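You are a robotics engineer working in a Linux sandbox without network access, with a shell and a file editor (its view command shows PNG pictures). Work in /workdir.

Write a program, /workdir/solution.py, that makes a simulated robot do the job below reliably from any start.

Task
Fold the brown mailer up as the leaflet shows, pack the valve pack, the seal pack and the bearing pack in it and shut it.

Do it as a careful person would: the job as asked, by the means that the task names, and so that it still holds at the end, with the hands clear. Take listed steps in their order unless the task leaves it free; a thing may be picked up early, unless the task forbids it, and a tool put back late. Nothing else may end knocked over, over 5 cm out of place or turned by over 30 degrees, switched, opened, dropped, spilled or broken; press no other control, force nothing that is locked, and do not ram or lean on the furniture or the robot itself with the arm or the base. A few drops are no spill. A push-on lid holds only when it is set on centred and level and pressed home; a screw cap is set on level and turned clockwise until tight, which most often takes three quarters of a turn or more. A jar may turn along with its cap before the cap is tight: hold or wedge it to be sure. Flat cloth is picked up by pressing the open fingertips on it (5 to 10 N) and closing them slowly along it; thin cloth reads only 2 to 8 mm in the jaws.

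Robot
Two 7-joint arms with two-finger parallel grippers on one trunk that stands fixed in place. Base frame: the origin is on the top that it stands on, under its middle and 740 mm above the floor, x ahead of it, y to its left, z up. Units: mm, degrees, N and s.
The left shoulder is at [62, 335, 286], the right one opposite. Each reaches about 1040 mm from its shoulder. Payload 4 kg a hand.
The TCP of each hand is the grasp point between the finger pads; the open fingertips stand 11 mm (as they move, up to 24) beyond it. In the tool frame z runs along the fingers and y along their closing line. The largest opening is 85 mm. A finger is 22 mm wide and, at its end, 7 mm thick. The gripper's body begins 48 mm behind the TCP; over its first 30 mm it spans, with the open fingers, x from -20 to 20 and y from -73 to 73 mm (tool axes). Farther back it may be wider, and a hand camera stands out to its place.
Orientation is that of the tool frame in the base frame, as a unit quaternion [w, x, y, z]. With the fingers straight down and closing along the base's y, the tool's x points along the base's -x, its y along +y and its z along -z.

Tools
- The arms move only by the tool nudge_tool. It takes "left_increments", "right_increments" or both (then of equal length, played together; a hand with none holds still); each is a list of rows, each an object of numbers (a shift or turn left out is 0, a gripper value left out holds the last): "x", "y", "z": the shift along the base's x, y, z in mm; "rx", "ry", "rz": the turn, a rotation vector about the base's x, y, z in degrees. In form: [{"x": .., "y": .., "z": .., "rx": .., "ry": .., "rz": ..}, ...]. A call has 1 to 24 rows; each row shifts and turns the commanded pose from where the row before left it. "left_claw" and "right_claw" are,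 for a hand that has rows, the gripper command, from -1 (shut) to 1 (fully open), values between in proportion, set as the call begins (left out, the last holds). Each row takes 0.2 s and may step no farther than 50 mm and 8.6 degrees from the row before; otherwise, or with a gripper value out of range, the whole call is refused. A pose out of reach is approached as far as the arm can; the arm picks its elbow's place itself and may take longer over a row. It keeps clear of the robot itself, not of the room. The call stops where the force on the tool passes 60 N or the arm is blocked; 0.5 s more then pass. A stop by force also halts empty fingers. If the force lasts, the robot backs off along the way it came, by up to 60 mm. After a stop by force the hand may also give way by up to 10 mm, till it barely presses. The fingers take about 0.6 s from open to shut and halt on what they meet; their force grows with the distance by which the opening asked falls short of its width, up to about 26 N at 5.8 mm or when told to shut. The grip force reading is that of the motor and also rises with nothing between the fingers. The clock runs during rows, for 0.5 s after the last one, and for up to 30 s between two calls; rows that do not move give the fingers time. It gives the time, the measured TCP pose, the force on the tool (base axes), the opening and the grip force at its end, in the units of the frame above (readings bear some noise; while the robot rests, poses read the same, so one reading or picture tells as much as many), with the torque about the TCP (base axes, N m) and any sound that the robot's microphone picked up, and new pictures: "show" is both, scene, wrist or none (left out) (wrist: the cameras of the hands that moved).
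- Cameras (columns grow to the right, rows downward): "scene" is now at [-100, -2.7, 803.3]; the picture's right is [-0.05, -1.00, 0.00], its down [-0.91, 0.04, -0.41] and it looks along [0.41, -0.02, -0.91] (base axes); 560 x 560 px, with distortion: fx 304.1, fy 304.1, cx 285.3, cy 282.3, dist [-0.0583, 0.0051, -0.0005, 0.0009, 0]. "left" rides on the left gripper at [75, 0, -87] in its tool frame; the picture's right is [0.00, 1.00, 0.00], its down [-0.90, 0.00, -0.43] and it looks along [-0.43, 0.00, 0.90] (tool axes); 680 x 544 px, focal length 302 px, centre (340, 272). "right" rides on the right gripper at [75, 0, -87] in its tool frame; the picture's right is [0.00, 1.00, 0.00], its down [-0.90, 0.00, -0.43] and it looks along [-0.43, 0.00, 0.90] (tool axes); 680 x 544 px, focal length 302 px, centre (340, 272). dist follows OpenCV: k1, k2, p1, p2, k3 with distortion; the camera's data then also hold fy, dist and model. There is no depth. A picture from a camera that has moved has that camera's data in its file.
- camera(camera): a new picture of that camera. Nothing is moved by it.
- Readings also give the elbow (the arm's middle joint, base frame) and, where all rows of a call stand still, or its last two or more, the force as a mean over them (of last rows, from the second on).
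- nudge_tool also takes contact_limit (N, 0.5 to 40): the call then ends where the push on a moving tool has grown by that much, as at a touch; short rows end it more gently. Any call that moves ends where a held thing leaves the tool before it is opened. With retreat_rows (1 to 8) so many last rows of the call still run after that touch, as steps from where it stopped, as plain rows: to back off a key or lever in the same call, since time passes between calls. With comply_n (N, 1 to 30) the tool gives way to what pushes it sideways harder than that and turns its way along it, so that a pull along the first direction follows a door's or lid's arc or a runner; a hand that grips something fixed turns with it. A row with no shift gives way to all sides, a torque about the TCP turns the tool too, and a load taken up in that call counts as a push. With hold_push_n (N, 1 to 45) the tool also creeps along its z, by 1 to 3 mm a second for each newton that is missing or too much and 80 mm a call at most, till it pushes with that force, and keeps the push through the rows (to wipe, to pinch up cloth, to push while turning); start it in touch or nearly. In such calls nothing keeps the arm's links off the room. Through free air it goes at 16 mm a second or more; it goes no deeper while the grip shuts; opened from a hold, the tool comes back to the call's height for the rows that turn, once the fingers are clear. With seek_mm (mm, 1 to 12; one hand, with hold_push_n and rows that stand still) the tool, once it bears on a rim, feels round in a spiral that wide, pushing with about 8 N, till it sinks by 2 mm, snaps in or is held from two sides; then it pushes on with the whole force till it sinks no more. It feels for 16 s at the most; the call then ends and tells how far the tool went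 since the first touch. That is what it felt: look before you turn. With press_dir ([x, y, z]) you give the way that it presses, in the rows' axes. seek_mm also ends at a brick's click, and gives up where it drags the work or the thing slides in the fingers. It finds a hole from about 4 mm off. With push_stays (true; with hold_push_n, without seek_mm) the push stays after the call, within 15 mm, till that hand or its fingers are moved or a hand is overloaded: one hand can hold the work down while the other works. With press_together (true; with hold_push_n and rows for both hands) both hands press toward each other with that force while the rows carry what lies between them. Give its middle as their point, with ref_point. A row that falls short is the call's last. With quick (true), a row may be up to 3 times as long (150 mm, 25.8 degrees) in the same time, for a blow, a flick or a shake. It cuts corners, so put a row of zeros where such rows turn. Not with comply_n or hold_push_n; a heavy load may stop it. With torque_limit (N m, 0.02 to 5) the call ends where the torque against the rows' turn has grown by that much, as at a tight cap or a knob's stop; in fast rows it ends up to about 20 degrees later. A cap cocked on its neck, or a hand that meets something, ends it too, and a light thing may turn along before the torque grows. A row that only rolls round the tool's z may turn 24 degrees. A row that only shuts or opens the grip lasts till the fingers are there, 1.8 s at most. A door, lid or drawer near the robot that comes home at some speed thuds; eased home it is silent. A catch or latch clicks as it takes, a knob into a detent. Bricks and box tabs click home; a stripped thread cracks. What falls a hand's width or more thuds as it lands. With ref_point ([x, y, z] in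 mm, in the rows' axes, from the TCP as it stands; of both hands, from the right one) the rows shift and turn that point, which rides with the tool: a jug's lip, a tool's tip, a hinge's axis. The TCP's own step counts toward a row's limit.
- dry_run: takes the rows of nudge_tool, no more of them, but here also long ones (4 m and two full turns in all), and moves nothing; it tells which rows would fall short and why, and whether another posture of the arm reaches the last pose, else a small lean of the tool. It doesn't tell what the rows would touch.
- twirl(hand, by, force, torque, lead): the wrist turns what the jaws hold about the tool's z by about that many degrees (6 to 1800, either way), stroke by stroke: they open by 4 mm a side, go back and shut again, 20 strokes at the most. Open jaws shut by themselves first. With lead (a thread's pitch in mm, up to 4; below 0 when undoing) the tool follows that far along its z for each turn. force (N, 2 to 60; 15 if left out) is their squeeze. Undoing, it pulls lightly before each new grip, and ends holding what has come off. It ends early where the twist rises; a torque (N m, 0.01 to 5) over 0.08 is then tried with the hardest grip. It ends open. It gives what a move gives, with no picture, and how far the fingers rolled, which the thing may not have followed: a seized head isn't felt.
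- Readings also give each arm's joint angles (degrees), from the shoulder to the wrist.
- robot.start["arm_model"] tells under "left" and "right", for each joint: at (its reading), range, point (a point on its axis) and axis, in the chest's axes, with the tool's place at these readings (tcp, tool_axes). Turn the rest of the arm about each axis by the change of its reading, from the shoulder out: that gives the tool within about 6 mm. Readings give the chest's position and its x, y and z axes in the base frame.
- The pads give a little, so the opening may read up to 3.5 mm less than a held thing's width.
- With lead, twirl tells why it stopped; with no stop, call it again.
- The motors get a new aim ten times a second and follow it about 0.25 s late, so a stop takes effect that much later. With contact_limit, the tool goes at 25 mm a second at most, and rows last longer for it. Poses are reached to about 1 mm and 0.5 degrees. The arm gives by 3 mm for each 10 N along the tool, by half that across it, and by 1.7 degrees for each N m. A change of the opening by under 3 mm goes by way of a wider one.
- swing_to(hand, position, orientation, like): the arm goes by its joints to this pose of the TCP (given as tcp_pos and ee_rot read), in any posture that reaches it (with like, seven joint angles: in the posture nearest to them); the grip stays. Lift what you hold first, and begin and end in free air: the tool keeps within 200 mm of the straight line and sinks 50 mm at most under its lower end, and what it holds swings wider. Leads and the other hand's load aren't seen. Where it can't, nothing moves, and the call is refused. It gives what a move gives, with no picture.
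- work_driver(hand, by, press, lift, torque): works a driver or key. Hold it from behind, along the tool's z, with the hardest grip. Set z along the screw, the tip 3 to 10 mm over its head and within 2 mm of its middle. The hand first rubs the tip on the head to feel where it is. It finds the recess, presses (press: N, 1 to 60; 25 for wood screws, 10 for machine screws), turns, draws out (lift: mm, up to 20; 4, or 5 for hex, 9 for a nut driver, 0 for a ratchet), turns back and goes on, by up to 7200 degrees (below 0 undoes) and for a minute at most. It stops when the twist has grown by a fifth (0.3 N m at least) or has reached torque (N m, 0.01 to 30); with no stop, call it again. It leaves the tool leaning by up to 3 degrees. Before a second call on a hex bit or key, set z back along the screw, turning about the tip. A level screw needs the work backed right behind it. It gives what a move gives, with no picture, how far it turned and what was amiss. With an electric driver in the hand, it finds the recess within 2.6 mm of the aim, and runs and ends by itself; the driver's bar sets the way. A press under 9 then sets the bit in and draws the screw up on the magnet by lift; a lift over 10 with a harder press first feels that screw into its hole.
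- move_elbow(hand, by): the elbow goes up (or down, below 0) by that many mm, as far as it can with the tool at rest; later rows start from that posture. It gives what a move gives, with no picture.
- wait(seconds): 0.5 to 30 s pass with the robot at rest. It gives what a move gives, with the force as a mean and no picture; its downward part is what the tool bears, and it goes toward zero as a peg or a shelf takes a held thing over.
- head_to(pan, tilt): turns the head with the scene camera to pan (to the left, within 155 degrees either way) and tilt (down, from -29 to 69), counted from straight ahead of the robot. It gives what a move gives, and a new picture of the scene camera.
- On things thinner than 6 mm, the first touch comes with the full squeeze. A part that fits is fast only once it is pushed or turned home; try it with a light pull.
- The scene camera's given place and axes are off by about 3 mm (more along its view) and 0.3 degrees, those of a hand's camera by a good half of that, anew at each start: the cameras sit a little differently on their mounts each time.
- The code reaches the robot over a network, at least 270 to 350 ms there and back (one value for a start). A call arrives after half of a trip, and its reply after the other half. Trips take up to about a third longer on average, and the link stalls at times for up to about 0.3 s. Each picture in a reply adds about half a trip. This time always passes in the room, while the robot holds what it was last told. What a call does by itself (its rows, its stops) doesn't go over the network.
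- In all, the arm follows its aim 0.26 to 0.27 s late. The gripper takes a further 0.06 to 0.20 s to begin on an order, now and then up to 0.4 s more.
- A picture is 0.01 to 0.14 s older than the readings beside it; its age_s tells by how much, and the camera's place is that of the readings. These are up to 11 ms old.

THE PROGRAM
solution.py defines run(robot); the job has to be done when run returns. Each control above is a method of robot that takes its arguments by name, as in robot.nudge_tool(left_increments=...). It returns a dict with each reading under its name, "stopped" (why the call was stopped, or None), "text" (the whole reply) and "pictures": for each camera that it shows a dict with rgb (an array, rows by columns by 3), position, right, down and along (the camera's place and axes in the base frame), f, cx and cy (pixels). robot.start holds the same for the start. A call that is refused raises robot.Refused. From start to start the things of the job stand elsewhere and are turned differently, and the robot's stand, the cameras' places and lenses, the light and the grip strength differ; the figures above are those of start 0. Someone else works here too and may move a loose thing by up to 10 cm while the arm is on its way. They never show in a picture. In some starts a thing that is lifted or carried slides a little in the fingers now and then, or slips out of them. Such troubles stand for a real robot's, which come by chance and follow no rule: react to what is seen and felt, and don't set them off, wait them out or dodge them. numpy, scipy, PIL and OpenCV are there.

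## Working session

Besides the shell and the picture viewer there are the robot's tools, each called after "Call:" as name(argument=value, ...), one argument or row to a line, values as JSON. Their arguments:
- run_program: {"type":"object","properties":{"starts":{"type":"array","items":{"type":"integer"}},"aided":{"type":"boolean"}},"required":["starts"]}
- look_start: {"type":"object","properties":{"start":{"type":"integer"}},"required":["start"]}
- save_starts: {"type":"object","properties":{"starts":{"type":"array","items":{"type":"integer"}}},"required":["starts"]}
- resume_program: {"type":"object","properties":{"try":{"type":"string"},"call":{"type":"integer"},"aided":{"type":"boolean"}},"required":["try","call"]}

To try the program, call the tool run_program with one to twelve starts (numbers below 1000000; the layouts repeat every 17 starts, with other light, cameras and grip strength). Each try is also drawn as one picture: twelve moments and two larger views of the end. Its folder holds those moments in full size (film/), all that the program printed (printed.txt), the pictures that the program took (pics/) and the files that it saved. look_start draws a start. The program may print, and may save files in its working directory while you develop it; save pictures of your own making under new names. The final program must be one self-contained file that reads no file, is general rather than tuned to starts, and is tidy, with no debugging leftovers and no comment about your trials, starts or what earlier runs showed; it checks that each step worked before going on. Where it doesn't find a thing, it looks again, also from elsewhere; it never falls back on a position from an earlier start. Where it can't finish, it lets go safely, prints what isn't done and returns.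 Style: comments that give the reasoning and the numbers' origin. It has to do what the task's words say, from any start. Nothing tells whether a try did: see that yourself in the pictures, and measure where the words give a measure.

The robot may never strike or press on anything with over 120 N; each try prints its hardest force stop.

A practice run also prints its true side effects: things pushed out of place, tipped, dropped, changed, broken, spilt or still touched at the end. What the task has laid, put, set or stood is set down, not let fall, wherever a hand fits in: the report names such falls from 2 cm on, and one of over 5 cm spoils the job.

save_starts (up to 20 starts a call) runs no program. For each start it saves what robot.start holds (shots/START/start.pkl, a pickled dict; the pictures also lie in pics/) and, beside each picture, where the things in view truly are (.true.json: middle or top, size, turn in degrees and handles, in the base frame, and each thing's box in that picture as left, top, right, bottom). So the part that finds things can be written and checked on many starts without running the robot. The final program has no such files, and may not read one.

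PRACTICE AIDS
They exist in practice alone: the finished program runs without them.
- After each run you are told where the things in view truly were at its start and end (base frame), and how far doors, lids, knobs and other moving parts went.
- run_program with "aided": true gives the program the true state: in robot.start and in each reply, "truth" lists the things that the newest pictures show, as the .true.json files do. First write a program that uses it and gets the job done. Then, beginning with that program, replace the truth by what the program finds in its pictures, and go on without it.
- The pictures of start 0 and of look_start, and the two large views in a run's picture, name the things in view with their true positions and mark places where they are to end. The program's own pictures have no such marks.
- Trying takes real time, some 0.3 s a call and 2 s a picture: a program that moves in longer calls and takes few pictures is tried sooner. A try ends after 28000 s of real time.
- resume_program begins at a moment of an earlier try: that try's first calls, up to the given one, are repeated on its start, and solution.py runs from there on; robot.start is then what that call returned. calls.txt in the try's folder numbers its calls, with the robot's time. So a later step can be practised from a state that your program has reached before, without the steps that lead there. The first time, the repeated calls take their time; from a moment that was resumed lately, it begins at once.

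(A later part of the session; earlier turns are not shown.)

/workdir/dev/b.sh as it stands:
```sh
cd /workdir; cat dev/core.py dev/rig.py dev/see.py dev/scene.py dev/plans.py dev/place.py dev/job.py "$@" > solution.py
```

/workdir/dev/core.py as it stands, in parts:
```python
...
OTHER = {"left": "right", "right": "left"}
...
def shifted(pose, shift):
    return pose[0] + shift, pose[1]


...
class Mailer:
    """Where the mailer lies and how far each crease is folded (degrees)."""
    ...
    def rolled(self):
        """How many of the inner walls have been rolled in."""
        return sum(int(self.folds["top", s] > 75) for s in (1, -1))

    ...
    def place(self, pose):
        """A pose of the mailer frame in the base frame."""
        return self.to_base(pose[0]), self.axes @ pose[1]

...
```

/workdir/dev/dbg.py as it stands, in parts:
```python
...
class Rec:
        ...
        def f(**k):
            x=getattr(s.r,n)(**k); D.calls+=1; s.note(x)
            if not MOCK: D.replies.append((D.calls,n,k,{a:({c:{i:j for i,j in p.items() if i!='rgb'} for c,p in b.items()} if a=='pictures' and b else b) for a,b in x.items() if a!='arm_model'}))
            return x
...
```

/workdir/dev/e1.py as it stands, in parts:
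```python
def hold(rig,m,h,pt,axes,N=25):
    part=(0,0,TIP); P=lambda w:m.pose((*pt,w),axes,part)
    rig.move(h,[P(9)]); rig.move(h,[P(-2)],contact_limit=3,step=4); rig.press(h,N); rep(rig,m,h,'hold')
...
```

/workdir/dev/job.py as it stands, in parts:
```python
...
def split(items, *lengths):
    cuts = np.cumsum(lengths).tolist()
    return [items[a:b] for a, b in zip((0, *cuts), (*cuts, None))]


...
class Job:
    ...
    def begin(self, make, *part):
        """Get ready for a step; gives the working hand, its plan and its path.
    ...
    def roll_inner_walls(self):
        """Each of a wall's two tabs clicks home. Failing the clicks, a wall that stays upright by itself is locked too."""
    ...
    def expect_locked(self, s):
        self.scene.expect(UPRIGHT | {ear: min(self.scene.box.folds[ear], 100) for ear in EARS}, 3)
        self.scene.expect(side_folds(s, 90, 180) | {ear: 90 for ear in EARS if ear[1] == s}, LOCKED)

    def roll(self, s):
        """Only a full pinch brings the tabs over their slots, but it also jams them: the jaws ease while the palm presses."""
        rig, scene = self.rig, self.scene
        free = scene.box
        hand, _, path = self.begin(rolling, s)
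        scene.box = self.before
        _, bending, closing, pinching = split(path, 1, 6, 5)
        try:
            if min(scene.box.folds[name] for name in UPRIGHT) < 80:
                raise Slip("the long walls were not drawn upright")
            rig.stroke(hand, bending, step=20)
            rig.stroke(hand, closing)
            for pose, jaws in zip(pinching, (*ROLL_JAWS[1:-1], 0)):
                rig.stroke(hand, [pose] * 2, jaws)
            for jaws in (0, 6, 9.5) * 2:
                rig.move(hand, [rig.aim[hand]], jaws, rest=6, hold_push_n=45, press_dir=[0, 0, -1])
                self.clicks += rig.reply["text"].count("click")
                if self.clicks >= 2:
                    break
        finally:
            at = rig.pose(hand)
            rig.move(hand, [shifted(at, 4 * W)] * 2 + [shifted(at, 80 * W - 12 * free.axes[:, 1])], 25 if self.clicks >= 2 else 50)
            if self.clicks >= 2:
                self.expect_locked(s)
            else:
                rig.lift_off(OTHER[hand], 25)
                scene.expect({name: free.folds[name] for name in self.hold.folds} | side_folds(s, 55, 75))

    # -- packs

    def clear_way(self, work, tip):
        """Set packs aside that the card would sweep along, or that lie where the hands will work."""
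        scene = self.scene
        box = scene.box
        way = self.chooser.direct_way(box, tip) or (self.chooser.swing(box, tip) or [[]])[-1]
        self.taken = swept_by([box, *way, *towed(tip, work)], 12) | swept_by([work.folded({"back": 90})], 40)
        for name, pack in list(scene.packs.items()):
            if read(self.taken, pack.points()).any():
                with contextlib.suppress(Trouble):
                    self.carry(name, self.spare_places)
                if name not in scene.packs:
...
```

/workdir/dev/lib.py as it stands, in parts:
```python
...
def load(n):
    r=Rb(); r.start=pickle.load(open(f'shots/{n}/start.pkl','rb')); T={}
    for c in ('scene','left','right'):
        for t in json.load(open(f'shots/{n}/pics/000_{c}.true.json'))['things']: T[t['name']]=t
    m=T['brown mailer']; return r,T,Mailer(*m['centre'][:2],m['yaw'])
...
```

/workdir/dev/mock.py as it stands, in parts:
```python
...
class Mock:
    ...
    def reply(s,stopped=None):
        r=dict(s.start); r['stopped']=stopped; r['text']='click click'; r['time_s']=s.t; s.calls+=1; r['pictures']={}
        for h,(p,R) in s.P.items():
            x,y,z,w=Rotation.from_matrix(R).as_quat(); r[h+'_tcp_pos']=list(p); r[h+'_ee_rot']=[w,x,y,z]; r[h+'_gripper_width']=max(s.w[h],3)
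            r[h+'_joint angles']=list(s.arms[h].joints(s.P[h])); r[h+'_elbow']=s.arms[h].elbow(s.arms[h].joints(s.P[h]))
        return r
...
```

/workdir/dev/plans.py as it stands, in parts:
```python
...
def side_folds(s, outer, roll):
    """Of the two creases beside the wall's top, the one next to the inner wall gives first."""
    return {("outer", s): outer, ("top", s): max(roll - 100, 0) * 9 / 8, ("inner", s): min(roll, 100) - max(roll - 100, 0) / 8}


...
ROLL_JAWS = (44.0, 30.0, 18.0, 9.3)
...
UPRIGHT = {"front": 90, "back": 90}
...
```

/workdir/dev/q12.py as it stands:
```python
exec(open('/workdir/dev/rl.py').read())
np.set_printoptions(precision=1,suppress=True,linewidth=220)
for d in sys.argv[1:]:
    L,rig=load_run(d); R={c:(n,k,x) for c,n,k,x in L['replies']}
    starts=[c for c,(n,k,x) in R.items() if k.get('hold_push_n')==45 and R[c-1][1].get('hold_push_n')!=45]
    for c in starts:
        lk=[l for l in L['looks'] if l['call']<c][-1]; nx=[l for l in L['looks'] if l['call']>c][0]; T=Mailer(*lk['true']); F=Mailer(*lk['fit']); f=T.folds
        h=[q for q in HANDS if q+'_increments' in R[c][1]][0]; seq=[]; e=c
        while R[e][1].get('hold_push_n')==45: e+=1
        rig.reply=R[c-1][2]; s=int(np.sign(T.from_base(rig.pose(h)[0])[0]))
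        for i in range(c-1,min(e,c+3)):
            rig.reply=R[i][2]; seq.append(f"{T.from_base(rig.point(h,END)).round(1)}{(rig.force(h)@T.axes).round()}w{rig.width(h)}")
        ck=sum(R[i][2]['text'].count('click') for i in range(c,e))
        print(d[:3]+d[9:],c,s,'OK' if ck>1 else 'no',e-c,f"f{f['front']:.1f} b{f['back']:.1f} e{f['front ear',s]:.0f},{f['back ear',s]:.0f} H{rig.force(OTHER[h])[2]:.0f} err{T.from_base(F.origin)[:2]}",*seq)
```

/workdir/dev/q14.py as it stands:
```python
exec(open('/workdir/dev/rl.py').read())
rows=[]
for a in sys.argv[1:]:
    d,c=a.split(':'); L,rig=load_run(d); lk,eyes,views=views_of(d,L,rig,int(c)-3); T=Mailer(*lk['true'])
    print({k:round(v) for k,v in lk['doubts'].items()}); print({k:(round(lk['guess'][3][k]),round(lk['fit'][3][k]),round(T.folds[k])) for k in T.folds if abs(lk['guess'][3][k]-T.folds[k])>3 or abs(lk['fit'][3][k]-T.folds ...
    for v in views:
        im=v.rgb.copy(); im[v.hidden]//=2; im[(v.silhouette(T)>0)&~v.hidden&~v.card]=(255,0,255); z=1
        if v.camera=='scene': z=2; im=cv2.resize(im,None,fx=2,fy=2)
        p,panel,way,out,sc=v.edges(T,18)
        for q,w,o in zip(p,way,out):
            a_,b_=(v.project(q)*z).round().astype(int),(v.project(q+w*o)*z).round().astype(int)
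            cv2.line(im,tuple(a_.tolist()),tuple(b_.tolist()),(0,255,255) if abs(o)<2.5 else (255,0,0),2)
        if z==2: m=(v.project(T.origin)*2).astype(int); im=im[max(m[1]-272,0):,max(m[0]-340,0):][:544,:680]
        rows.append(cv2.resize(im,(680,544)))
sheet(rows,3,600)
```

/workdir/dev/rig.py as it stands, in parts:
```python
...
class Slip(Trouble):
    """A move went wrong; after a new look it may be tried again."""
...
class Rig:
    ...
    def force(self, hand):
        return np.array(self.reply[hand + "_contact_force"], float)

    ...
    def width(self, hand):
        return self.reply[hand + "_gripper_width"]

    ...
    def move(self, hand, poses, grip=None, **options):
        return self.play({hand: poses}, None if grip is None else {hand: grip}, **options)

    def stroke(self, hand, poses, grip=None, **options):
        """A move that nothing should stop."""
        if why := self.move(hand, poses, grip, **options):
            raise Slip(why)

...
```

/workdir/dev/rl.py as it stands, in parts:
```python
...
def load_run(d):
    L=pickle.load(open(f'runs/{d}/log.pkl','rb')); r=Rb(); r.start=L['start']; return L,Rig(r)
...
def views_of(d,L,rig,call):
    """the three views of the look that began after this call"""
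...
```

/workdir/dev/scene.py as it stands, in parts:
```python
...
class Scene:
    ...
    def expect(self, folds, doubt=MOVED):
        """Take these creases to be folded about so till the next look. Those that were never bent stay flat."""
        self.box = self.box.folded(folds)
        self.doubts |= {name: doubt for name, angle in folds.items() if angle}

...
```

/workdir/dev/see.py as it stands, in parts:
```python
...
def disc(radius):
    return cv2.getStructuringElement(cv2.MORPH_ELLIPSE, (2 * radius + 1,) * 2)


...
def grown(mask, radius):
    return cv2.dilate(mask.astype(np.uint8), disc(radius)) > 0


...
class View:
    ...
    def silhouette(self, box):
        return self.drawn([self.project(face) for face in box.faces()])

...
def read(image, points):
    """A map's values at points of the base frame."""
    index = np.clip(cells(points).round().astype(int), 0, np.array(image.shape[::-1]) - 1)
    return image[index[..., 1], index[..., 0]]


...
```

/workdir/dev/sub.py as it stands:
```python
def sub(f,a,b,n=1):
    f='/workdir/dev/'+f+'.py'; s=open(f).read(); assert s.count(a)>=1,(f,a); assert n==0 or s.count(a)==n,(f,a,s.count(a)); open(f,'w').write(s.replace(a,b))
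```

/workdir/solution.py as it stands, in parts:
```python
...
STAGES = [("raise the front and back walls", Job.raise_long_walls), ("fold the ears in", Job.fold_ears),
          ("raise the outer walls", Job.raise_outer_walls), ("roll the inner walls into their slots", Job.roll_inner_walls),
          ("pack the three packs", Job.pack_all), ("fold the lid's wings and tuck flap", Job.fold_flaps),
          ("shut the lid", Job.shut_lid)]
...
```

```bash
cd /workdir; for s in 9 12 0; do echo "== $s"; awk '/^roll 1/{c++} c==1' runs/050_start$s/log.txt | cut -c1-250 | head -15; done
```

```text
== 9
roll 1 [297 567s]
    [298 571s] l[48. 23.  8.] F[-1.   0.  -0.3] w0.0
    [299 576s] l[206.  -4. 183.] F[ 0.2  0.  -0.2] w44.7 r[-112.    5.   82.] F[ 0.1  0.2 -0.1] w85.0
    [300 577s] l[211.  -9.  80.] F[ 0.8  0.4 -1.3] w44.7
  way[300 577s] 24 left lean(45,-8,-v)@[209.  -8.  77.] hold lean(-0,-0,+u)@[-89.   0.  48.]
  look[303 579s] (365,-74,85) shift 1 edges 359 stray 0.036 n1 cpu 1.0 front=69 o-=45 i-=37~3 | err 2.7 back:64/69
    [304 582s] r[-114.    3.   67.] F[-0.7 -0.4  5.2] w85.9
    [305 583s] r[-104.    2.   62.] F[-1.2 -0.5  5.5] w64.1
    [306 585s] r[-95.   1.  58.] F[-1.1  2.2 11.9] w46.2
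    [307 586s] r[-90.   1.  57.] F[-5.1  4.5 21.8] w38.7
    [308 588s] r[-89.   1.  57.] F[-2.5  3.8 12.5] w38.0
  look[311 590s] (368,-74,85) shift 3 edges 302 stray 0.046 n2 cpu 1.9 front=77 back=89 fe-=112~4 be-=112~4 i-=40~3 | err 1.7 fe-:112/76 i-:40/36 be-:112/106 lid:0/-6
    [312 594s] l[211. -19. 162.] F[-0.5  0.6  0.3] w50.2
    [313 595s] r[-89.   2.  82.] F[ 1.  -0.2 -0.8] w37.2
  !! Slip the long walls were not drawn upright [313 595s]
== 12
roll 1 [215 444s]
    [216 447s] l[46. 21. 11.] F[-0.6 -0.5 -0.1] w0.0
    [217 452s] l[205.  -1. 180.] F[ 0.1  0.2 -1. ] w44.8 r[-114.    5.   83.] F[0.  0.5 0.6] w82.6
    elbow [218 454s] left 68 -> 68 1.2s tool 0.2 
    [219 455s] l[211.  -8.  78.] F[ 0.6 -0.9 -0.1] w44.8
    elbow [220 457s] left 101 -> 32 1.8s tool 0.5 
  way[220 457s] 23 left lean(45,-8,-v)@[209.  -8.  77.] hold lean(-0,-0,+u)@[-89.   0.  48.]
  look[223 458s] (345,-12,91) shift 9 edges 425 stray 0.029 n1 cpu 1.0 o+=42 o-=52~3 i-=60 | err 8.6 i-:60/43 o-:52/47 o+:42/46
    [224 462s] l[210.  -8.  79.] F[-0.1 -0.8 -0.2] w44.8 r[-115.    2.   82.] F[0.5 0.8 0. ] w82.6
  way[224 462s] 27 left lean(45,-8,-v)@[209.  -8.  77.] hold lean(10,-0,+u)@[-90.   0.  48.]
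  look[227 464s] (345,-12,91) shift 1 edges 530 stray 0.030 n1 cpu 0.6 o-=46 i-=54 | err 8.8 i-:54/43 o+:41/46
    [228 467s] r[-115.    3.   67.] F[0.1 0.7 5.9] w84.0
    [229 469s] r[-106.    3.   60.] F[-0.6  1.1  3.9] w61.8
    [230 470s] r[-96.   1.  54.] F[-1.   0.5  3.4] w46.9
    [231 471s] r[-91.   0.  50.] F[-0.9  0.4  5.9] w38.2
== 0
roll 1 [222 483s]
    [223 487s] l[48. 21. 12.] F[ 0.3 -0.1  0.1] w0.0
    [224 492s] l[202.   2. 178.] F[-0.5  0.3 -0.3] w44.6 r[-113.    5.   80.] F[-0.2  0.2  0. ] w82.4
    [225 494s] l[212. -10.  79.] F[-0.1  0.1 -0.6] w44.6
  way[225 494s] 23 left lean(45,-8,-v)@[209.  -8.  77.] hold lean(-0,-0,+u)@[-89.   0.  48.]
  look[228 496s] (344,-17,93) shift 15 edges 509 stray 0.029 n1 cpu 1.0 o+=38 o-=47 i-=57 | err 13.8 o+:38/46 i+:42/46 i-:57/42
    [229 499s] l[211.  -6.  79.] F[-0.5  0.4  0.3] w44.6 r[-114.    4.   81.] F[-0.  -0.2 -0.6] w82.4
  way[229 499s] 30 left lean(45,-8,-v)@[209.  -8.  77.] hold lean(-0,-0,+u)@[-89.   0.  48.]
  look[232 501s] (344,-9,93) shift 9 edges 553 stray 0.025 n1 cpu 0.6 o+=42 i+=43 o-=52~3 | err 6.0 o+:42/46 i-:59/42 o-:52/48
    [233 504s] l[211.  -9.  80.] F[ 0.3 -0.  -0.3] w44.6 r[-116.    4.   81.] F[ 0.   0.1 -0.6] w82.4
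  way[233 504s] 26 left lean(45,-8,-v)@[209.  -8.  77.] hold lean(10,-0,+u)@[-90.   0.  48.]
  look[236 506s] (344,-14,93) shift 5 edges 525 stray 0.025 n1 cpu 0.6  | err 10.5 o+:40/46 i-:59/42
    [237 509s] r[-114.    3.   68.] F[0.5 0.1 6.8] w83.5
    [238 511s] r[-104.    1.   65.] F[-0.3 -0.3  5.7] w61.8
    [239 512s] r[-95.   0.  59.] F[-0.6 -0.4  6. ] w42.1
```

```bash
cd /workdir; cat > dev/q15.py <<'E'
exec(open('/workdir/dev/rl.py').read())
# colour statistics inside / outside the true outline
rng=np.random.default_rng(0); out=[]
for d in sys.argv[1:]:
    L,rig=load_run(d); first=min([c for c,n,k,x in L['replies'] if k.get('hold_push_n')==45] or [999])
    lks=[l for l in L['looks'] if l['floor'] and (l['call']<first or d.endswith('t3')) and l['true'][3]['outer',1]>20]
    for lk in lks[::max(1,len(lks)//4)]:
        _,eyes,views=views_of(d,L,rig,lk['call']); T=Mailer(*lk['true'])
        for v in views:
            s=v.silhouette(T); r=3 if v.camera=='scene' else 9
            ins=(cv2.erode(s,disc(r))>0)&~grown(v.robot,3); ou=grown(s,r*6)&~grown(s,r)&~grown(v.robot,3)
            for lab,m in ((1,ins),(0,ou),(2,v.robot&~grown(s,r))):
                i=np.flatnonzero(m)
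                if len(i)>50:
                    i=rng.choice(i,600); out.append(np.column_stack([np.full(600,lab),(v.warm.ravel()[i]-v.level),v.green.ravel()[i],v.blue.ravel()[i],v.light.ravel()[i],np.full(600,v.camera=='scene'),np.full(600,v.level)]))
np.save('dev/col.npy',np.vstack(out))
E
python3 dev/q15.py 050_start{0,1,3,4,5,9,10,12,16}; python3 - <<'E'
import numpy as np, cv2
a=np.load('/workdir/dev/col.npy'); ims=[]
for sc in (0,1):
  row=[]
  for xi,xr,yi,yr in ((1,(-.5,.2),4,(0,750)),(1,(-.5,.2),2,(-.15,.35))):
    im=np.zeros((300,500,3))
    for lab,ch in ((1,2),(0,1),(2,0)):
        b=a[(a[:,0]==lab)&(a[:,5]==sc)]; h=np.histogram2d(b[:,yi],b[:,xi],(150,250),(yr,xr))[0]
        im[...,ch]=cv2.resize(np.log1p(h)/np.log1p(30),(500,300),interpolation=0)[::-1]
    im=(np.clip(im,0,1)*255).astype(np.uint8)
    for x in (-.4,-.3,-.2,-.1,0,.1): cv2.line(im,(int((x+.5)/.7*500),0),(int((x+.5)/.7*500),300),(90,90,90))
    row.append(im)
  ims.append(np.hstack(row))
cv2.imwrite('/workdir/pics/m.png',np.vstack(ims))
E
```

```text
(no output)
```

View /workdir/pics/m.png

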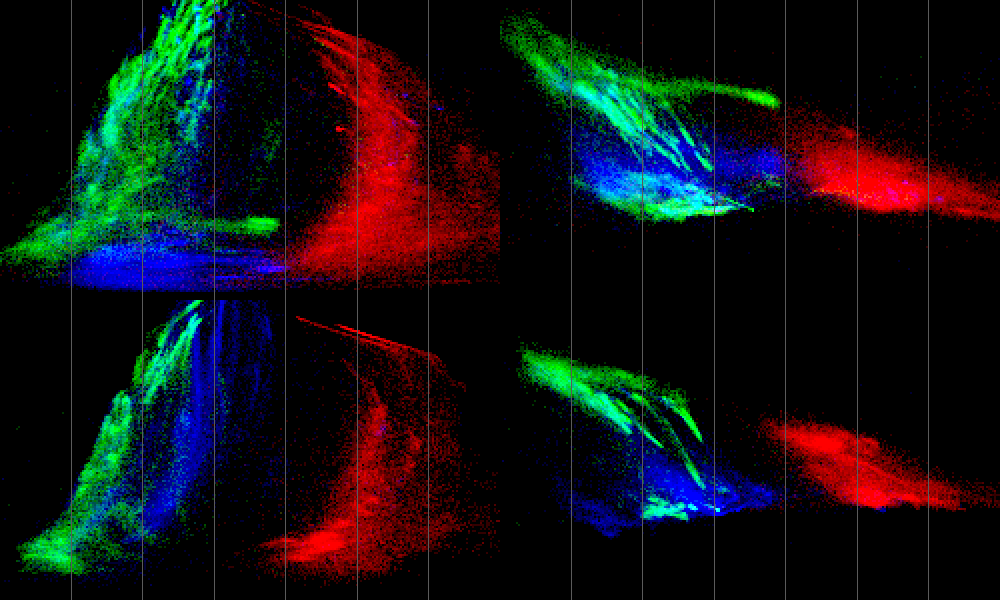

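```bash
cd /workdir
python3 - <<'E'
exec(open('dev/sub.py').read())
s=open('dev/job.py').read()
a=s.index('    def roll(self, s):'); b=s.index('    # -- packs')
new='''    def roll(self, s):
        rig, scene = self.rig, self.scene
        free = scene.box
        hand, _, path = self.begin(rolling, s)
        helper, scene.box = OTHER[hand], self.before
        if min(scene.box.folds[name] for name in UPRIGHT) < 80:
            self.let_walls_out(helper, free)
            raise Slip("the long walls were not drawn upright")
        _, bending, closing, (*pinching, pinch) = split(path, 1, 6, 5)
        try:
            rig.stroke(hand, bending, step=20)
            rig.stroke(hand, closing)
            for pose, jaws in zip(pinching, ROLL_JAWS[1:]):
                rig.stroke(hand, [pose] * 2, jaws)
            if not free.rolled():
                # From 91 degrees on, the long walls' corners would catch the side wall's top: they are let out by 5.
                rig.move(helper, [shifted(rig.pose(helper), 2 * W)] * 2, rig.width(helper) + 9)
            for _ in range(3):
                if self.press_home(hand, pinch):
                    break
                rig.move(hand, [shifted(pinch, 2 * W)] * 2, ROLL_JAWS[2])
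                if not free.rolled():
                    rig.move(helper, [shifted(rig.pose(helper), 4 * W)] * 2, rig.width(helper) + 6)
        finally:
            at = rig.pose(hand)
            rig.move(hand, [shifted(at, 4 * W)] * 2 + [shifted(at, 80 * W - 12 * free.axes[:, 1])], 25 if self.clicks >= 2 else 50)
            if self.clicks >= 2:
                self.expect_locked(s)
            else:
                scene.expect(side_folds(s, 55, 100))
                self.let_walls_out(helper, free)

    def let_walls_out(self, hand, free):
        """The hand on the ears goes back the way it came, so that it drags none of them along."""
        if not free.rolled():
            for pose, jaws in list(zip(self.hold.poses, self.hold.jaws))[-2::-1]:
                self.rig.move(hand, [shifted(self.scene.box.place(pose), 3 * W)], jaws, step=15)
            self.scene.expect({name: free.folds[name] for name in self.hold.folds})

    def press_home(self, hand, pinch):
        """Only a full pinch brings the tabs over their slots, but it also jams them: the jaws ease while the palm presses."""
        rig = self.rig
        rig.stroke(hand, [pinch] * 2, 0)
        if not 7 < rig.width(hand) < 14 or rig.force(hand)[2] > 28:
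            raise Slip("the jaws did not close on the three layers of card")
        for jaws in (0, 6, 9.5):
            rig.move(hand, [rig.aim[hand]], jaws, rest=6, hold_push_n=45, press_dir=[0, 0, -1])
            self.clicks += rig.reply["text"].count("click")
            if self.clicks >= 2:
                return True
        return False

'''
open('dev/job.py','w').write(s[:a]+new+s[b:])
E
cat > dev/r1.py <<'E'
RESUME=('050_start4',210,lambda j: j.roll_inner_walls())
E
cat dev/b.sh; sh dev/b.sh dev/r1.py dev/dbg.py; grep -n "^roll 1" runs/050_start{4,16,10}/log.txt | head -20; sed -n 209,213p runs/050_start4/calls.txt | cut -c1-150; python3 -c "
import pickle
for s in (4,10,16): print(list(pickle.load(open(f'/workdir/runs/050_start{s}/log.pkl','rb'))['snaps']))"
```

```text
cd /workdir; cat dev/core.py dev/rig.py dev/see.py dev/scene.py dev/plans.py dev/place.py dev/job.py "$@" > solution.py
runs/050_start4/log.txt:164:roll 1 [210 433s]
runs/050_start4/log.txt:191:roll 1 [241 503s]
runs/050_start4/log.txt:215:roll 1 [269 563s]
runs/050_start4/log.txt:242:roll 1 [301 634s]
runs/050_start16/log.txt:195:roll 1 [244 493s]
runs/050_start16/log.txt:221:roll 1 [274 547s]
runs/050_start16/log.txt:237:roll 1 [293 581s]
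runs/050_start16/log.txt:261:roll 1 [321 632s]
runs/050_start10/log.txt:223:roll 1 [282 651s]
runs/050_start10/log.txt:251:roll 1 [314 721s]
runs/050_start10/log.txt:278:roll 1 [346 783s]
runs/050_start10/log.txt:305:roll 1 [378 845s]
209 433.1 s camera
210 433.7 s camera
211 436.3 s nudge_tool
212 441.4 s nudge_tool
213 444.6 s move_elbow
[13, 'taken', 32, 73, 88, 104, 114, 130, 139, 158, 171, 190, 210, 241, 269, 301]
[38, 'taken', 58, 74, 95, 138, 153, 168, 177, 194, 203, 222, 241, 261, 282, 314, 346, 378]
[28, 'taken', 47, 59, 100, 114, 130, 140, 156, 165, 183, 203, 224, 244, 274, 293, 321]
```

```bash
cd /workdir; cat > dev/r1.py <<'E'
RESUME=('050_start4',210,lambda j: [f(j) for _,f in STAGES[3:]])
TAIL=20
E
sh dev/b.sh dev/r1.py dev/dbg.py; python3 -c "import ast;ast.parse(open('solution.py').read())"
```

```text
(no output)
```

Call:
resume_program(
  try="050_start4",
  call=210,
  aided=true,
)

```text
start 4: the program ran to its end; ended at 872 s after 217 calls; force stops 0; side effects: none; picture: runs/051_start4/film.png
truly, at the start (base frame, mm): brown mailer middle [187.0, 92.0, 2.0], turned 100.0 degrees; valve pack middle [141.0, -209.0, 10.0], turned -161.0 degrees; brown mailer inside top [183.0, 92.0, 3.0], turned 100.0 degrees; seal pack middle [201.0, -358.0, 9.0], turned -116.0 degrees; bearing pack middle [213.0, 423.0, 9.0], turned -112.0 degrees; brown mailer left front ear middle [305.0, -24.0, 2.0], turned to -0.0 degrees (shut 90.0, open 0.0); brown mailer left inner wall middle [222.0, -114.0, 2.0], turned to 0.0 degrees (shut 90.0, open 0.0); brown mailer left wall top middle [216.0, -80.0, 2.0], turned to 0.0 degrees (shut 90.0, open 0.0); brown mailer right front ear middle [260.0, 241.0, 2.0], turned to -0.0 degrees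 (shut 90.0, open 0.0); brown mailer left outer wall middle [211.0, -46.0, 2.0], turned to 0.0 degrees (shut 90.0, open 0.0); brown mailer front wall middle [283.0, 109.0, 2.0], turned to 0.0 degrees (shut 90.0, open 0.0); brown mailer right outer wall middle [163.0, 230.0, 2.0], turned to 0.0 degrees (shut 90.0, open 0.0); brown mailer right wall top middle [157.0, 265.0, 2.0], turned to 0.0 degrees (shut 90.0, open 0.0); brown mailer right inner wall middle [152.0, 298.0, 2.0], turned to 0.0 degrees (shut 90.0, open 0.0); brown mailer left back ear middle [114.0, -57.0, 2.0], turned to 0.0 degrees (shut 90.0, open 0.0)
truly, at the end (base frame, mm): brown mailer middle [352.0, 1.0, 2.0], turned 91.0 degrees; valve pack middle [357.0, -56.0, 13.0], turned -180.0 degrees; brown mailer inside top [348.0, 1.0, 3.0], turned 91.0 degrees; bearing pack middle [353.0, 1.0, 12.0], turned -179.0 degrees; brown mailer right lid wing middle [289.0, 95.0, 134.0], turned to 94.4 degrees (shut 90.0, open 0.0); brown mailer left lid wing middle [291.0, -94.0, 134.0], turned to 97.2 degrees (shut 90.0, open 0.0); brown mailer right wall top middle [350.0, 106.0, 65.0], turned to 86.4 degrees (shut 90.0, open 0.0); brown mailer left wall top middle [353.0, -105.0, 65.0], turned to 86.4 degrees (shut 90.0, open 0.0); brown mailer left front ear middle [390.0, -104.0, 32.0], turned to 89.6 degrees (shut 90.0, open 0.0); brown mailer right outer wall middle [350.0, 109.0, 33.0], turned to 89.6 degrees (shut 90.0, open 0.0); brown mailer left outer wall middle [353.0, -108.0, 33.0], turned to 89.6 degrees (shut 90.0, open 0.0); brown mailer tuck flap middle [277.0, 0.0, 211.0], turned to 58.2 degrees (shut 90.0, open 0.0); brown mailer right inner wall middle [350.0, 102.0, 34.0], turned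 to 92.9 degrees (shut 90.0, open 0.0); brown mailer left inner wall middle [353.0, -101.0, 34.0], turned to 92.9 degrees (shut 90.0, open 0.0); brown mailer right back ear middle [311.0, 105.0, 34.0], turned to 89.5 degrees (shut 90.0, open 0.0); brown mailer left back ear middle [313.0, -105.0, 34.0], turned to 89.5 degrees (shut 90.0, open 0.0)
truly, parts that move: brown mailer left front ear turns from 90 (shut) to 0 (open) degrees: -0 at the start, -5 to 145.7 on the way, 89.6 at the end; brown mailer left inner wall turns from 90 (shut) to 0 (open) degrees: 0 at the start, 0 to 134.2 on the way, 92.9 at the end; brown mailer left wall top turns from 90 (shut) to 0 (open) degrees: 0 at the start, -1.7 to 88 on the way, 86.4 at the end; brown mailer right front ear turns from 90 (shut) to 0 (open) degrees: -0 at the start, -5 to 142.4 on the way, 89.6 at the end; brown mailer left outer wall turns from 90 (shut) to 0 (open) degrees: 0 at the start, -1.6 to 95.8 on the way, 89.6 at the end; brown mailer front wall turns from 90 (shut) to 0 (open) degrees: 0 at the start, -39 to 137.2 on the way, 89.8 at the end; brown mailer right outer wall turns from 90 (shut) to 0 (open) degrees: 0 at the start, -1.6 to 95 on the way, 89.6 at the end; brown mailer right wall top turns from 90 (shut) to 0 (open) degrees: 0 at the start, -1.6 to 86.9 on the way, 86.4 at the end
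Stopped the lid does not stay shut
roll_1 roll_-1 carry_valve_berths carry_seal_berths carry_bearing_berths fold_wing_1 fold_wing_-1 bend_tuck_folding shut shut shut [427 872s] cpu 63
```

```bash
cd /workdir; python3 dev/q12.py 051_start4 2>&1 | cut -c1-330; awk '/^bend tuck/{c=1} c' runs/051_start4/log.txt | cut -c1-210 | grep -v elbow | head -60; grep -c . runs/051_start4/log.txt
```

```text
0514 236 1 no 3 f92.0 b92.0 e78,78 H4 err[ 2.8 -0.5] [108.7  12.9  18. ][2. 1. 6.]w9.7 [108.7  12.   15.1][ 8.  6. 43.]w9.4 [108.6  11.7  14.7][ 8.  6. 46.]w9.4 [106.9   2.9  11. ][ 5. -4. 45.]w12.6
0514 242 1 OK 2 f92.0 b92.0 e78,78 H0 err[ 2.8 -0.5] [108.4  14.   16.6][ 0. -3. 21.]w9.1 [108.4  14.   16.6][ 3.  1. 44.]w9.1 [107.6  13.5  14.2][ 3.  1. 47.]w9.9
0514 264 -1 OK 2 f90.2 b84.6 e87,100 H33 err[ 1.2 -0.2] [-105.4   14.6   17.6][0. 3. 9.]w9.8 [-105.4   14.6   16.5][-6.  8. 45.]w9.2 [-105.5   12.2   11.8][-6.  7. 43.]w9.4
bend tuck_folding [355 730s]
    [356 735s] l[ -1.  94. 260.] F[-0.  -0.2  0.9] w38.1
    [357 739s] l[115.  14.  78.] F[ 0.1  0.3 -0.1] w62.0 r[-14.  93. 265.] F[-0.2 -0.1  1.2] w30.1
  way[357 739s] 18 right lean(-20,5,+u)@[-17.  92. 263.] hold lean(13,-0,+u)@[111.  14.  61.]
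  look[360 740s] (349,3,92) shift 2 edges 466 stray 0.063 n1 cpu 1.0 w-=99~6 | err 2.6
    [361 743s] l[112.  14.  67.] F[-0.1  0.1 -0.4] w62.0
    [362 746s] l[111.  13.  63.] F[ 1.4  2.  32.5] w65.8
  look[365 747s] (349,3,92) shift 0 edges 409 stray 0.069 n1 cpu 1.0 w-=103~7 | err 2.2 w-:103/97
    [366 751s] r[ -1.  88. 217.] F[-0.1  0.5 -0.1] w30.1
    [367 752s] r[ -1.  88. 217.] F[ 0.4 -0.8 -0.5] w2.7
    [368 756s] r[ -0. 108. 183.] F[ 1.8 -2.8  0.9] w2.7
    [369 758s] r[ -1.  91. 208.] F[ 2.6 -0.6  1.3] w3.2
    [370 760s] r[-20.  63. 243.] F[-0.  -1.3 -0.4] w37.7
  look[373 761s] (350,3,91) shift 0 edges 269 stray 0.044 n1 cpu 1.3 lid=-8 tuck=54 w-=104~6 | err 3.1 w-:104/97
shut [373 761s]
    [374 768s] r[-32. 128. 231.] F[-0.3 -0.3 -0.2] w41.9
  way[374 768s] 31 right lean(-0,10,+u)@[-30. 129. 229.] hold lean(13,-0,+u)@[111.  14.  61.]
  look[377 769s] (350,3,91) shift 0 edges 316 stray 0.037 n1 cpu 1.3 lid=-8 tuck=51~3 w-=106~9 | err 2.8 w-:106/97
    [378 776s] r[-31. -31. 155.] F[ 0.3 -1.4 -0.7] w41.9
    [379 778s] r[-30. -23. 112.] F[-0.  -0.3  0.4] w41.9
    [380 780s] r[-31. -32.  84.] F[ 0.3  0.9 -1.4] w41.9
    [381 784s] r[-30. -61.  64.] F[ 0.   0.2 -0.3] w41.9
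    [382 786s] r[-31. -60. 125.] F[-0.  -0.3  0. ] w41.9
  look[385 788s] (351,3,91) shift 1 edges 242 stray 0.065 n2 cpu 2.3 back=65 lid=37~3 tuck=94~3 w-=105~8 | err 2.8 back:65/85 w-:105/97 lid:37/-5 tuck:94/58
shut [385 788s]
    [386 794s] r[-30.  50. 203.] F[-1.3 -0.3  3.7] w42.1
  way[386 794s] 32 right lean(-0,10,+u)@[-30.  51. 199.] hold lean(13,-0,+u)@[111.  14.  61.]
  look[389 796s] (351,3,91) shift 0 edges 220 stray 0.062 n2 cpu 2.2 back=65 lid=29 tuck=-7~5 w-=93~7 | err 2.3 back:65/85 w-:93/97 lid:29/-7 tuck:-7/88
    [390 802s] r[-28. 122. 239.] F[-0.  -0.2  0.2] w42.1
  way[390 802s] 32 right lean(-0,10,+u)@[-30. 121. 238.] hold lean(13,-0,+u)@[111.  14.  61.]
  look[393 803s] (351,3,91) shift 0 edges 259 stray 0.050 n2 cpu 1.4 back=78 lid=5 tuck=35~3 w-=94~9 | err 2.2 back:78/85 lid:5/-7 tuck:35/58
    [394 808s] r[-30. 125. 238.] F[0.1 0.4 0. ] w42.1
  way[394 808s] 32 right lean(-0,10,+u)@[-30. 125. 236.] hold lean(13,-0,+u)@[111.  14.  61.]
  look[397 809s] (351,3,91) shift 0 edges 278 stray 0.039 n1 cpu 1.2 back=84 lid=-5 tuck=47~4 w-=93~9 | err 2.2 tuck:47/58
    [398 816s] r[-32. -33. 160.] F[ 0.4  0.7 -0.9] w42.1
    [399 818s] r[-32. -23. 111.] F[ 0.4 -0.8 -0.3] w42.1
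    [400 820s] r[-32. -33.  83.] F[ 0.1 -0.1  0.4] w42.1
    [401 824s] r[-32. -60.  63.] F[ 0.6 -0.4  0.7] w42.1
    [402 826s] r[-33. -59. 123.] F[ 0.7  0.1 -0.2] w42.1
  look[405 827s] (352,2,91) shift 1 edges 239 stray 0.066 n2 cpu 2.4 back=65 lid=26 tuck=81~8 w-=89 | err 1.9 back:65/85 w-:89/97 lid:26/-6 tuck:81/58
shut [405 827s]
    [406 834s] r[-31.  77. 216.] F[ 0.   0.1 -0.1] w42.1
  way[406 834s] 32 right lean(-0,10,+u)@[-30.  76. 215.] hold lean(13,-0,+u)@[111.  14.  61.]
  look[409 836s] (352,2,91) shift 1 edges 273 stray 0.059 n2 cpu 1.9 back=66 lid=21 tuck=48 w-=92~3 | err 1.9 back:66/85 w-:92/97 lid:21/-6 tuck:48/58
    [410 841s] r[-29. 103. 235.] F[-0.6 -0.7  0.7] w42.1
  way[410 841s] 32 right lean(-0,10,+u)@[-30. 105. 234.] hold lean(13,-0,+u)@[111.  14.  61.]
  look[413 842s] (353,2,91) shift 1 edges 371 stray 0.048 n1 cpu 0.9 back=76 lid=6 tuck=54~3 | err 2.3 back:76/85 lid:6/-6 tuck:54/58
    [414 846s] r[-30. 117. 234.] F[-0.3  1.2  0.5] w42.1
  way[414 846s] 32 right lean(-0,10,+u)@[-30. 115. 231.] hold lean(13,-0,+u)@[111.  14.  61.]
  look[417 848s] (352,2,91) shift 1 edges 308 stray 0.040 n1 cpu 0.6 back=84 lid=-5 | err 1.8
    [418 854s] r[-31. -31. 153.] F[ 0.2 -0.5 -0.4] w42.1
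    [419 856s] r[-30. -23. 111.] F[-0.6  0.1  0.5] w42.1
    [420 858s] r[-31. -33.  82.] F[-0.4  0.8 -0.2] w42.1
    [421 862s] r[-32. -60.  64.] F[-0.9  0.  -0.3] w42.1
    [422 864s] r[-34. -61. 124.] F[ 0.3 -0.  -0.1] w42.1
  look[425 865s] (353,2,91) shift 1 edges 271 stray 0.063 n2 cpu 1.7 back=65 lid=28 tuck=79~7 | err 1.5 back:65/85 w-:91/97 lid:28/-5 tuck:79/58
    [426 870s] l[115.  20.  70.] F[ 0.7  0.5 -0.3] w62.6 stopped in row 1 (left hand): the held thing left the tool; the commanded pose is now the measured one
    [427 872s] l[ 237. -100.  271.] F[ 0.7  0.4 -0.9] w62.6 r[-246.  -92.  267.] F[ 0.3 -0.4  0.2] w42.1
178
```

View /workdir/runs/051_start4/film.png

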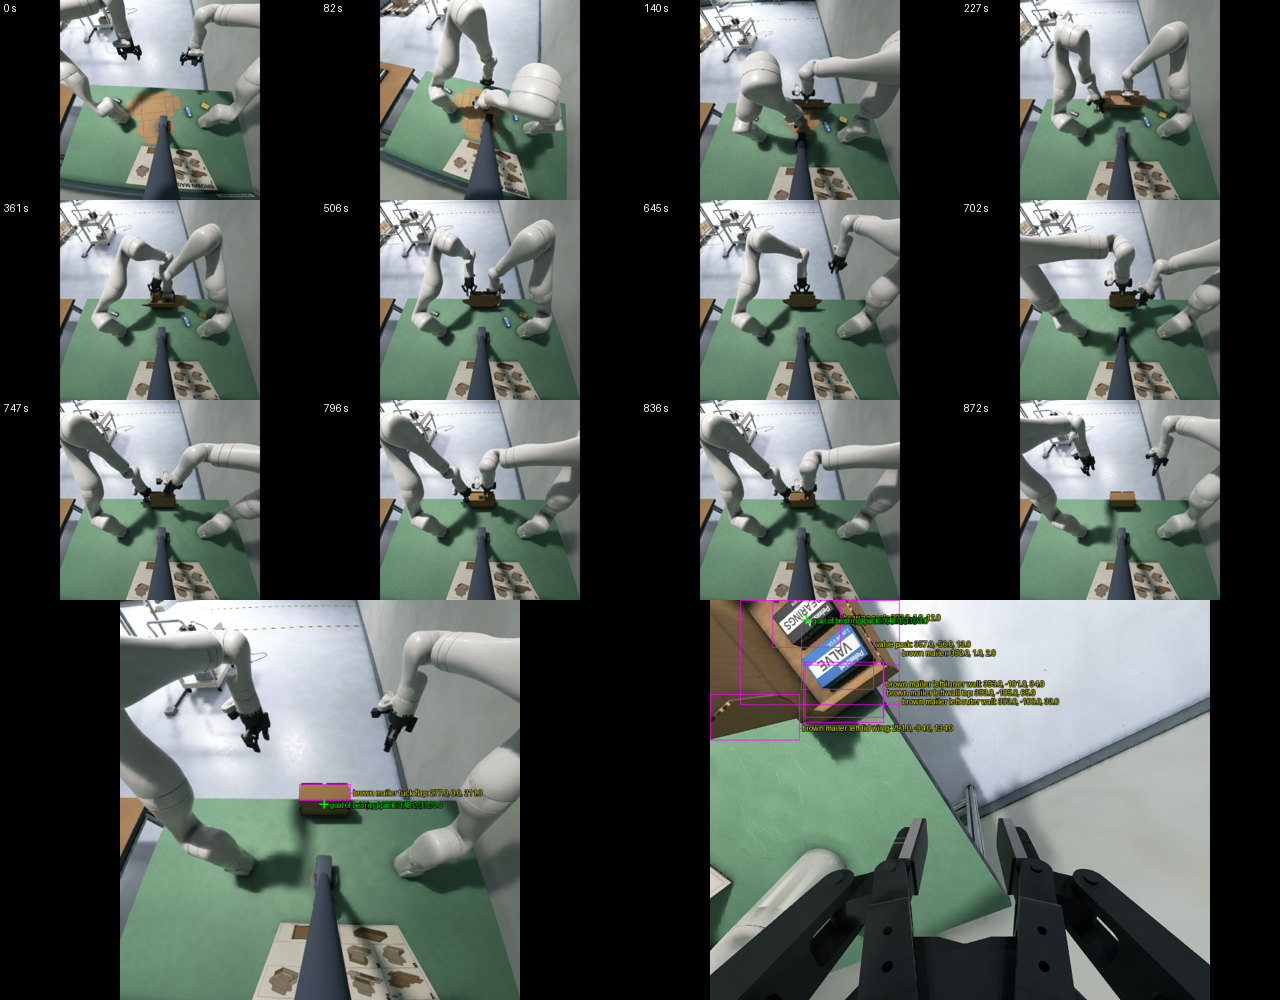

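```bash
cd /workdir
awk '/^shut/{c=1} c' runs/050_start3/log.txt | grep -v elbow| cut -c1-190 | head -24; echo; echo == 5; awk '/^prise i-/{c=1} c' runs/050_start5/log.txt | grep -v "^    \[" | cut -c1-230 | head -14; echo == 6; grep -v "^    \[" runs/050_start6/log.txt | cut -c1-200 | head -24
```

```text
shut [398 806s]
    [399 814s] r[-28. 114. 233.] F[-0.4  0.9 -0.1] w42.0
  way[399 814s] 30 right lean(-0,10,+u)@[-30. 112. 232.] hold lean(13,-0,+u)@[111.  14.  61.]
  look[402 815s] (342,0,88) shift 0 edges 335 stray 0.030 n1 cpu 1.0 lid=-1 tuck=53~6 | err 2.0 w-:91/97
    [403 822s] r[-31. -36. 157.] F[-0.3 -0.7  3.8] w42.0
    [404 824s] r[-30. -29. 111.] F[ 0.8 -3.5  1.4] w41.9
    [405 826s] r[-30. -35.  85.] F[-0.4  0.2  0.4] w41.9
    [406 830s] r[-30. -62.  65.] F[-0.  -2.3  1.7] w41.9
    [407 832s] r[-32. -66. 127.] F[-0.7 -0.1 -0.3] w41.9
  look[410 833s] (339,-4,86) shift 8 edges 253 stray 0.174 n2 cpu 2.0 back=27~7 lid=81~8 tuck=86~15 w-=85 | err 0.8 w-:85/96 back:27/85 lid:81/22 tuck:86/112
shut [410 833s]
    [411 839s] r[-32.  32. 201.] F[-0.3 -0.   0.2] w41.9
  way[411 839s] 32 right lean(-0,10,+u)@[-30.  36. 199.] hold lean(13,-0,+u)@[111.  14.  61.]
  look[414 840s] (337,-6,85) shift 5 edges 341 stray 0.042 n2 cpu 2.1 back=84 lid=20 tuck=73 | err 1.1 w-:86/96 w+:94/104
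    [415 845s] r[-30.  45. 213.] F[-0.1 -0.4 -0.3] w41.9
  way[415 845s] 32 right lean(-0,10,+u)@[-30.  45. 211.] hold lean(13,-0,+u)@[111.  14.  61.]
  look[418 846s] (337,-6,85) shift 1 edges 369 stray 0.043 n1 cpu 1.5 back=84 lid=20 tuck=72 | err 1.7 w+:94/105
    [419 852s] r[-30. -13. 162.] F[-5.6  4.2  2.3] w41.9 stopped in row 9 (left hand): the held thing left the tool; the commanded pose is now the measured one
    [420 854s] r[-29. -26. 113.] F[ 1.1 -1.2  1.7] w42.7
    [421 856s] r[-30. -35.  84.] F[-0.1 -0.   1.3] w42.7
    [422 860s] r[-27. -62.  70.] F[-2.4  3.8 14.3] w43.6
    [423 862s] r[-25. -64. 131.] F[-0.1  0.4  0.4] w42.6
  look[426 863s] (333,-18,91) shift 25 edges 358 stray 0.041 n2 cpu 2.0 back=90 lid=60 tuck=58 | err 3.4 t-:90/86
shut [426 863s]

== 5
prise i- [258 516s]
  way[260 525s] 23 right lean(-0,-0,+u)@[-257.    0.   13.] hold lean(-0,-12,-v)@[ 45. -10.   6.]
  look[263 527s] (282,245,76) shift 1 edges 213 stray 0.012 n1 cpu 0.9 o+=51~3 i+=42~5 | err 1.9 be-:78/90 o+:51/47
  look[268 533s] (282,245,76) shift 1 edges 241 stray 0.014 n1 cpu 0.7 i+=43~4 | err 0.8 be-:78/90
  look[278 549s] (283,246,76) shift 2 edges 230 stray 0.018 n1 cpu 0.9 i+=44~4 i-=45 | err 0.8 be-:78/90
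bend outer_lifting -1 [278 549s]
  approach failed: the arms find no way to work together 5 93 []
  !! Slip the arms find no way to work together [278 549s]
  look[281 554s] (283,245,76) shift 0 edges 228 stray 0.019 n1 cpu 1.0 i+=44~4 i-=45 | err 0.5 be-:78/90
bend outer_lifting -1 [281 554s]
  approach failed: the arms find no way to work together 5 93 []
  !! Slip the arms find no way to work together [281 554s]
  look[284 558s] (283,245,76) shift 0 edges 225 stray 0.019 n1 cpu 0.7 i+=44~4 | err 1.3 be-:78/90
bend outer_lifting -1 [284 558s]
== 6
  valve pack [ 93. 212.  98.] (85, 40, 20) true [ 91. 211.  10.  97.]
  seal pack [378.  53.  -8.] (60, 45, 17) true [377.  52.   9. 171.]
  bearing pack [ 251. -429.   32.] (75, 35, 17) true [ 250. -430.    9.   32.]
places [ 129. -138.  268.] [325  40  78] [398. 168.  63.] cpu 76
carry valve pack spare_places [10 27s]
  search [14 65s] 3 valve pack [ 91. 213.  98.] (85, 40, 20) true [ 91. 211.  10.  97.]
  grasp left (40,) lean(-30,-0,-u)@[1. 0. 8.] to [348. 460.   0.]
    elbow [20 79s] left 136 -> 21 2.4s tool 0.4 
carry seal pack spare_places [23 86s]
    elbow [25 96s] right 115 -> 40 2.0s tool 0.7 
  search [28 99s] 3 seal pack [377.  54.  -9.] (60, 45, 17) true [377.  52.   9. 171.]
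  grasp right (45,) lean(-0,-0,+u)@[0. 0. 4.] to [ 412. -372.    0.]
  look[39 119s] (129,-138,268) shift 1 edges 307 stray 0.026 n1 cpu 0.5  | err 1.3
swing [39 119s]
    elbow [42 162s] left 137 -> 75 1.7s tool 0.6 
  way[42 162s] 5 right lean(-0,-18,-u)@[-112.  283.   17.] hold lean(-0,-22,-v)@[-80. 100.   8.]
  look[45 163s] (129,-138,268) shift 1 edges 198 stray 0.162 n3 cpu 4.5  | err 1.7
  look[50 173s] (129,-138,268) shift 0 edges 186 stray 0.150 n3 cpu 5.5  | err 1.7
  look[54 187s] (98,-84,236) shift 295 edges 171 stray 0.083 n3 cpu 6.8  | err 1.6
swing [54 187s]
  way[57 228s] 0 left lean(18,-0,+v)@[-215.  -81.   17.] hold lean(-0,-12,+v)@[ 0. 30.  6.]
  look[60 229s] (98,-84,236) shift 0 edges 167 stray 0.023 n1 cpu 0.5  | err 1.2
  look[65 235s] (98,-84,236) shift 0 edges 159 stray 0.018 n1 cpu 0.5  | err 1.3
  look[70 246s] (224,-136,108) shift 106 edges 12 stray 0.082 n3 cpu 5.2  | err 266.8
```

```bash
cd /workdir; python3 dev/q14.py 050_start3:426 051_start4:385 | cut -c1-400
```

```text
{'front': 4, 'back': 15, ('inner', 1): 2, ('outer', 1): 2, ('inner', -1): 2, ('outer', -1): 2, ('top', 1): 2, ('top', -1): 2, ('wing', 1): 4, ('wing', -1): 4, 'tuck': 15, 'lid': 15}
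{'back': (87, 90, 91), 'lid': (94, 60, 59), 'tuck': (86, 58, 58), ('top', -1): (90, 90, 86), ('wing', -1): (87, 83, 83)}
{'front': 4, 'back': 15, ('inner', 1): 2, ('outer', 1): 2, ('inner', -1): 2, ('outer', -1): 2, ('top', 1): 2, ('top', -1): 2, ('wing', 1): 4, ('wing', -1): 9, 'tuck': 15, 'lid': 15}
{'back': (87, 65, 85), 'lid': (94, 37, -5), 'tuck': (86, 94, 58), ('top', 1): (90, 90, 86), ('top', -1): (90, 90, 87), ('wing', -1): (106, 105, 97)}
```

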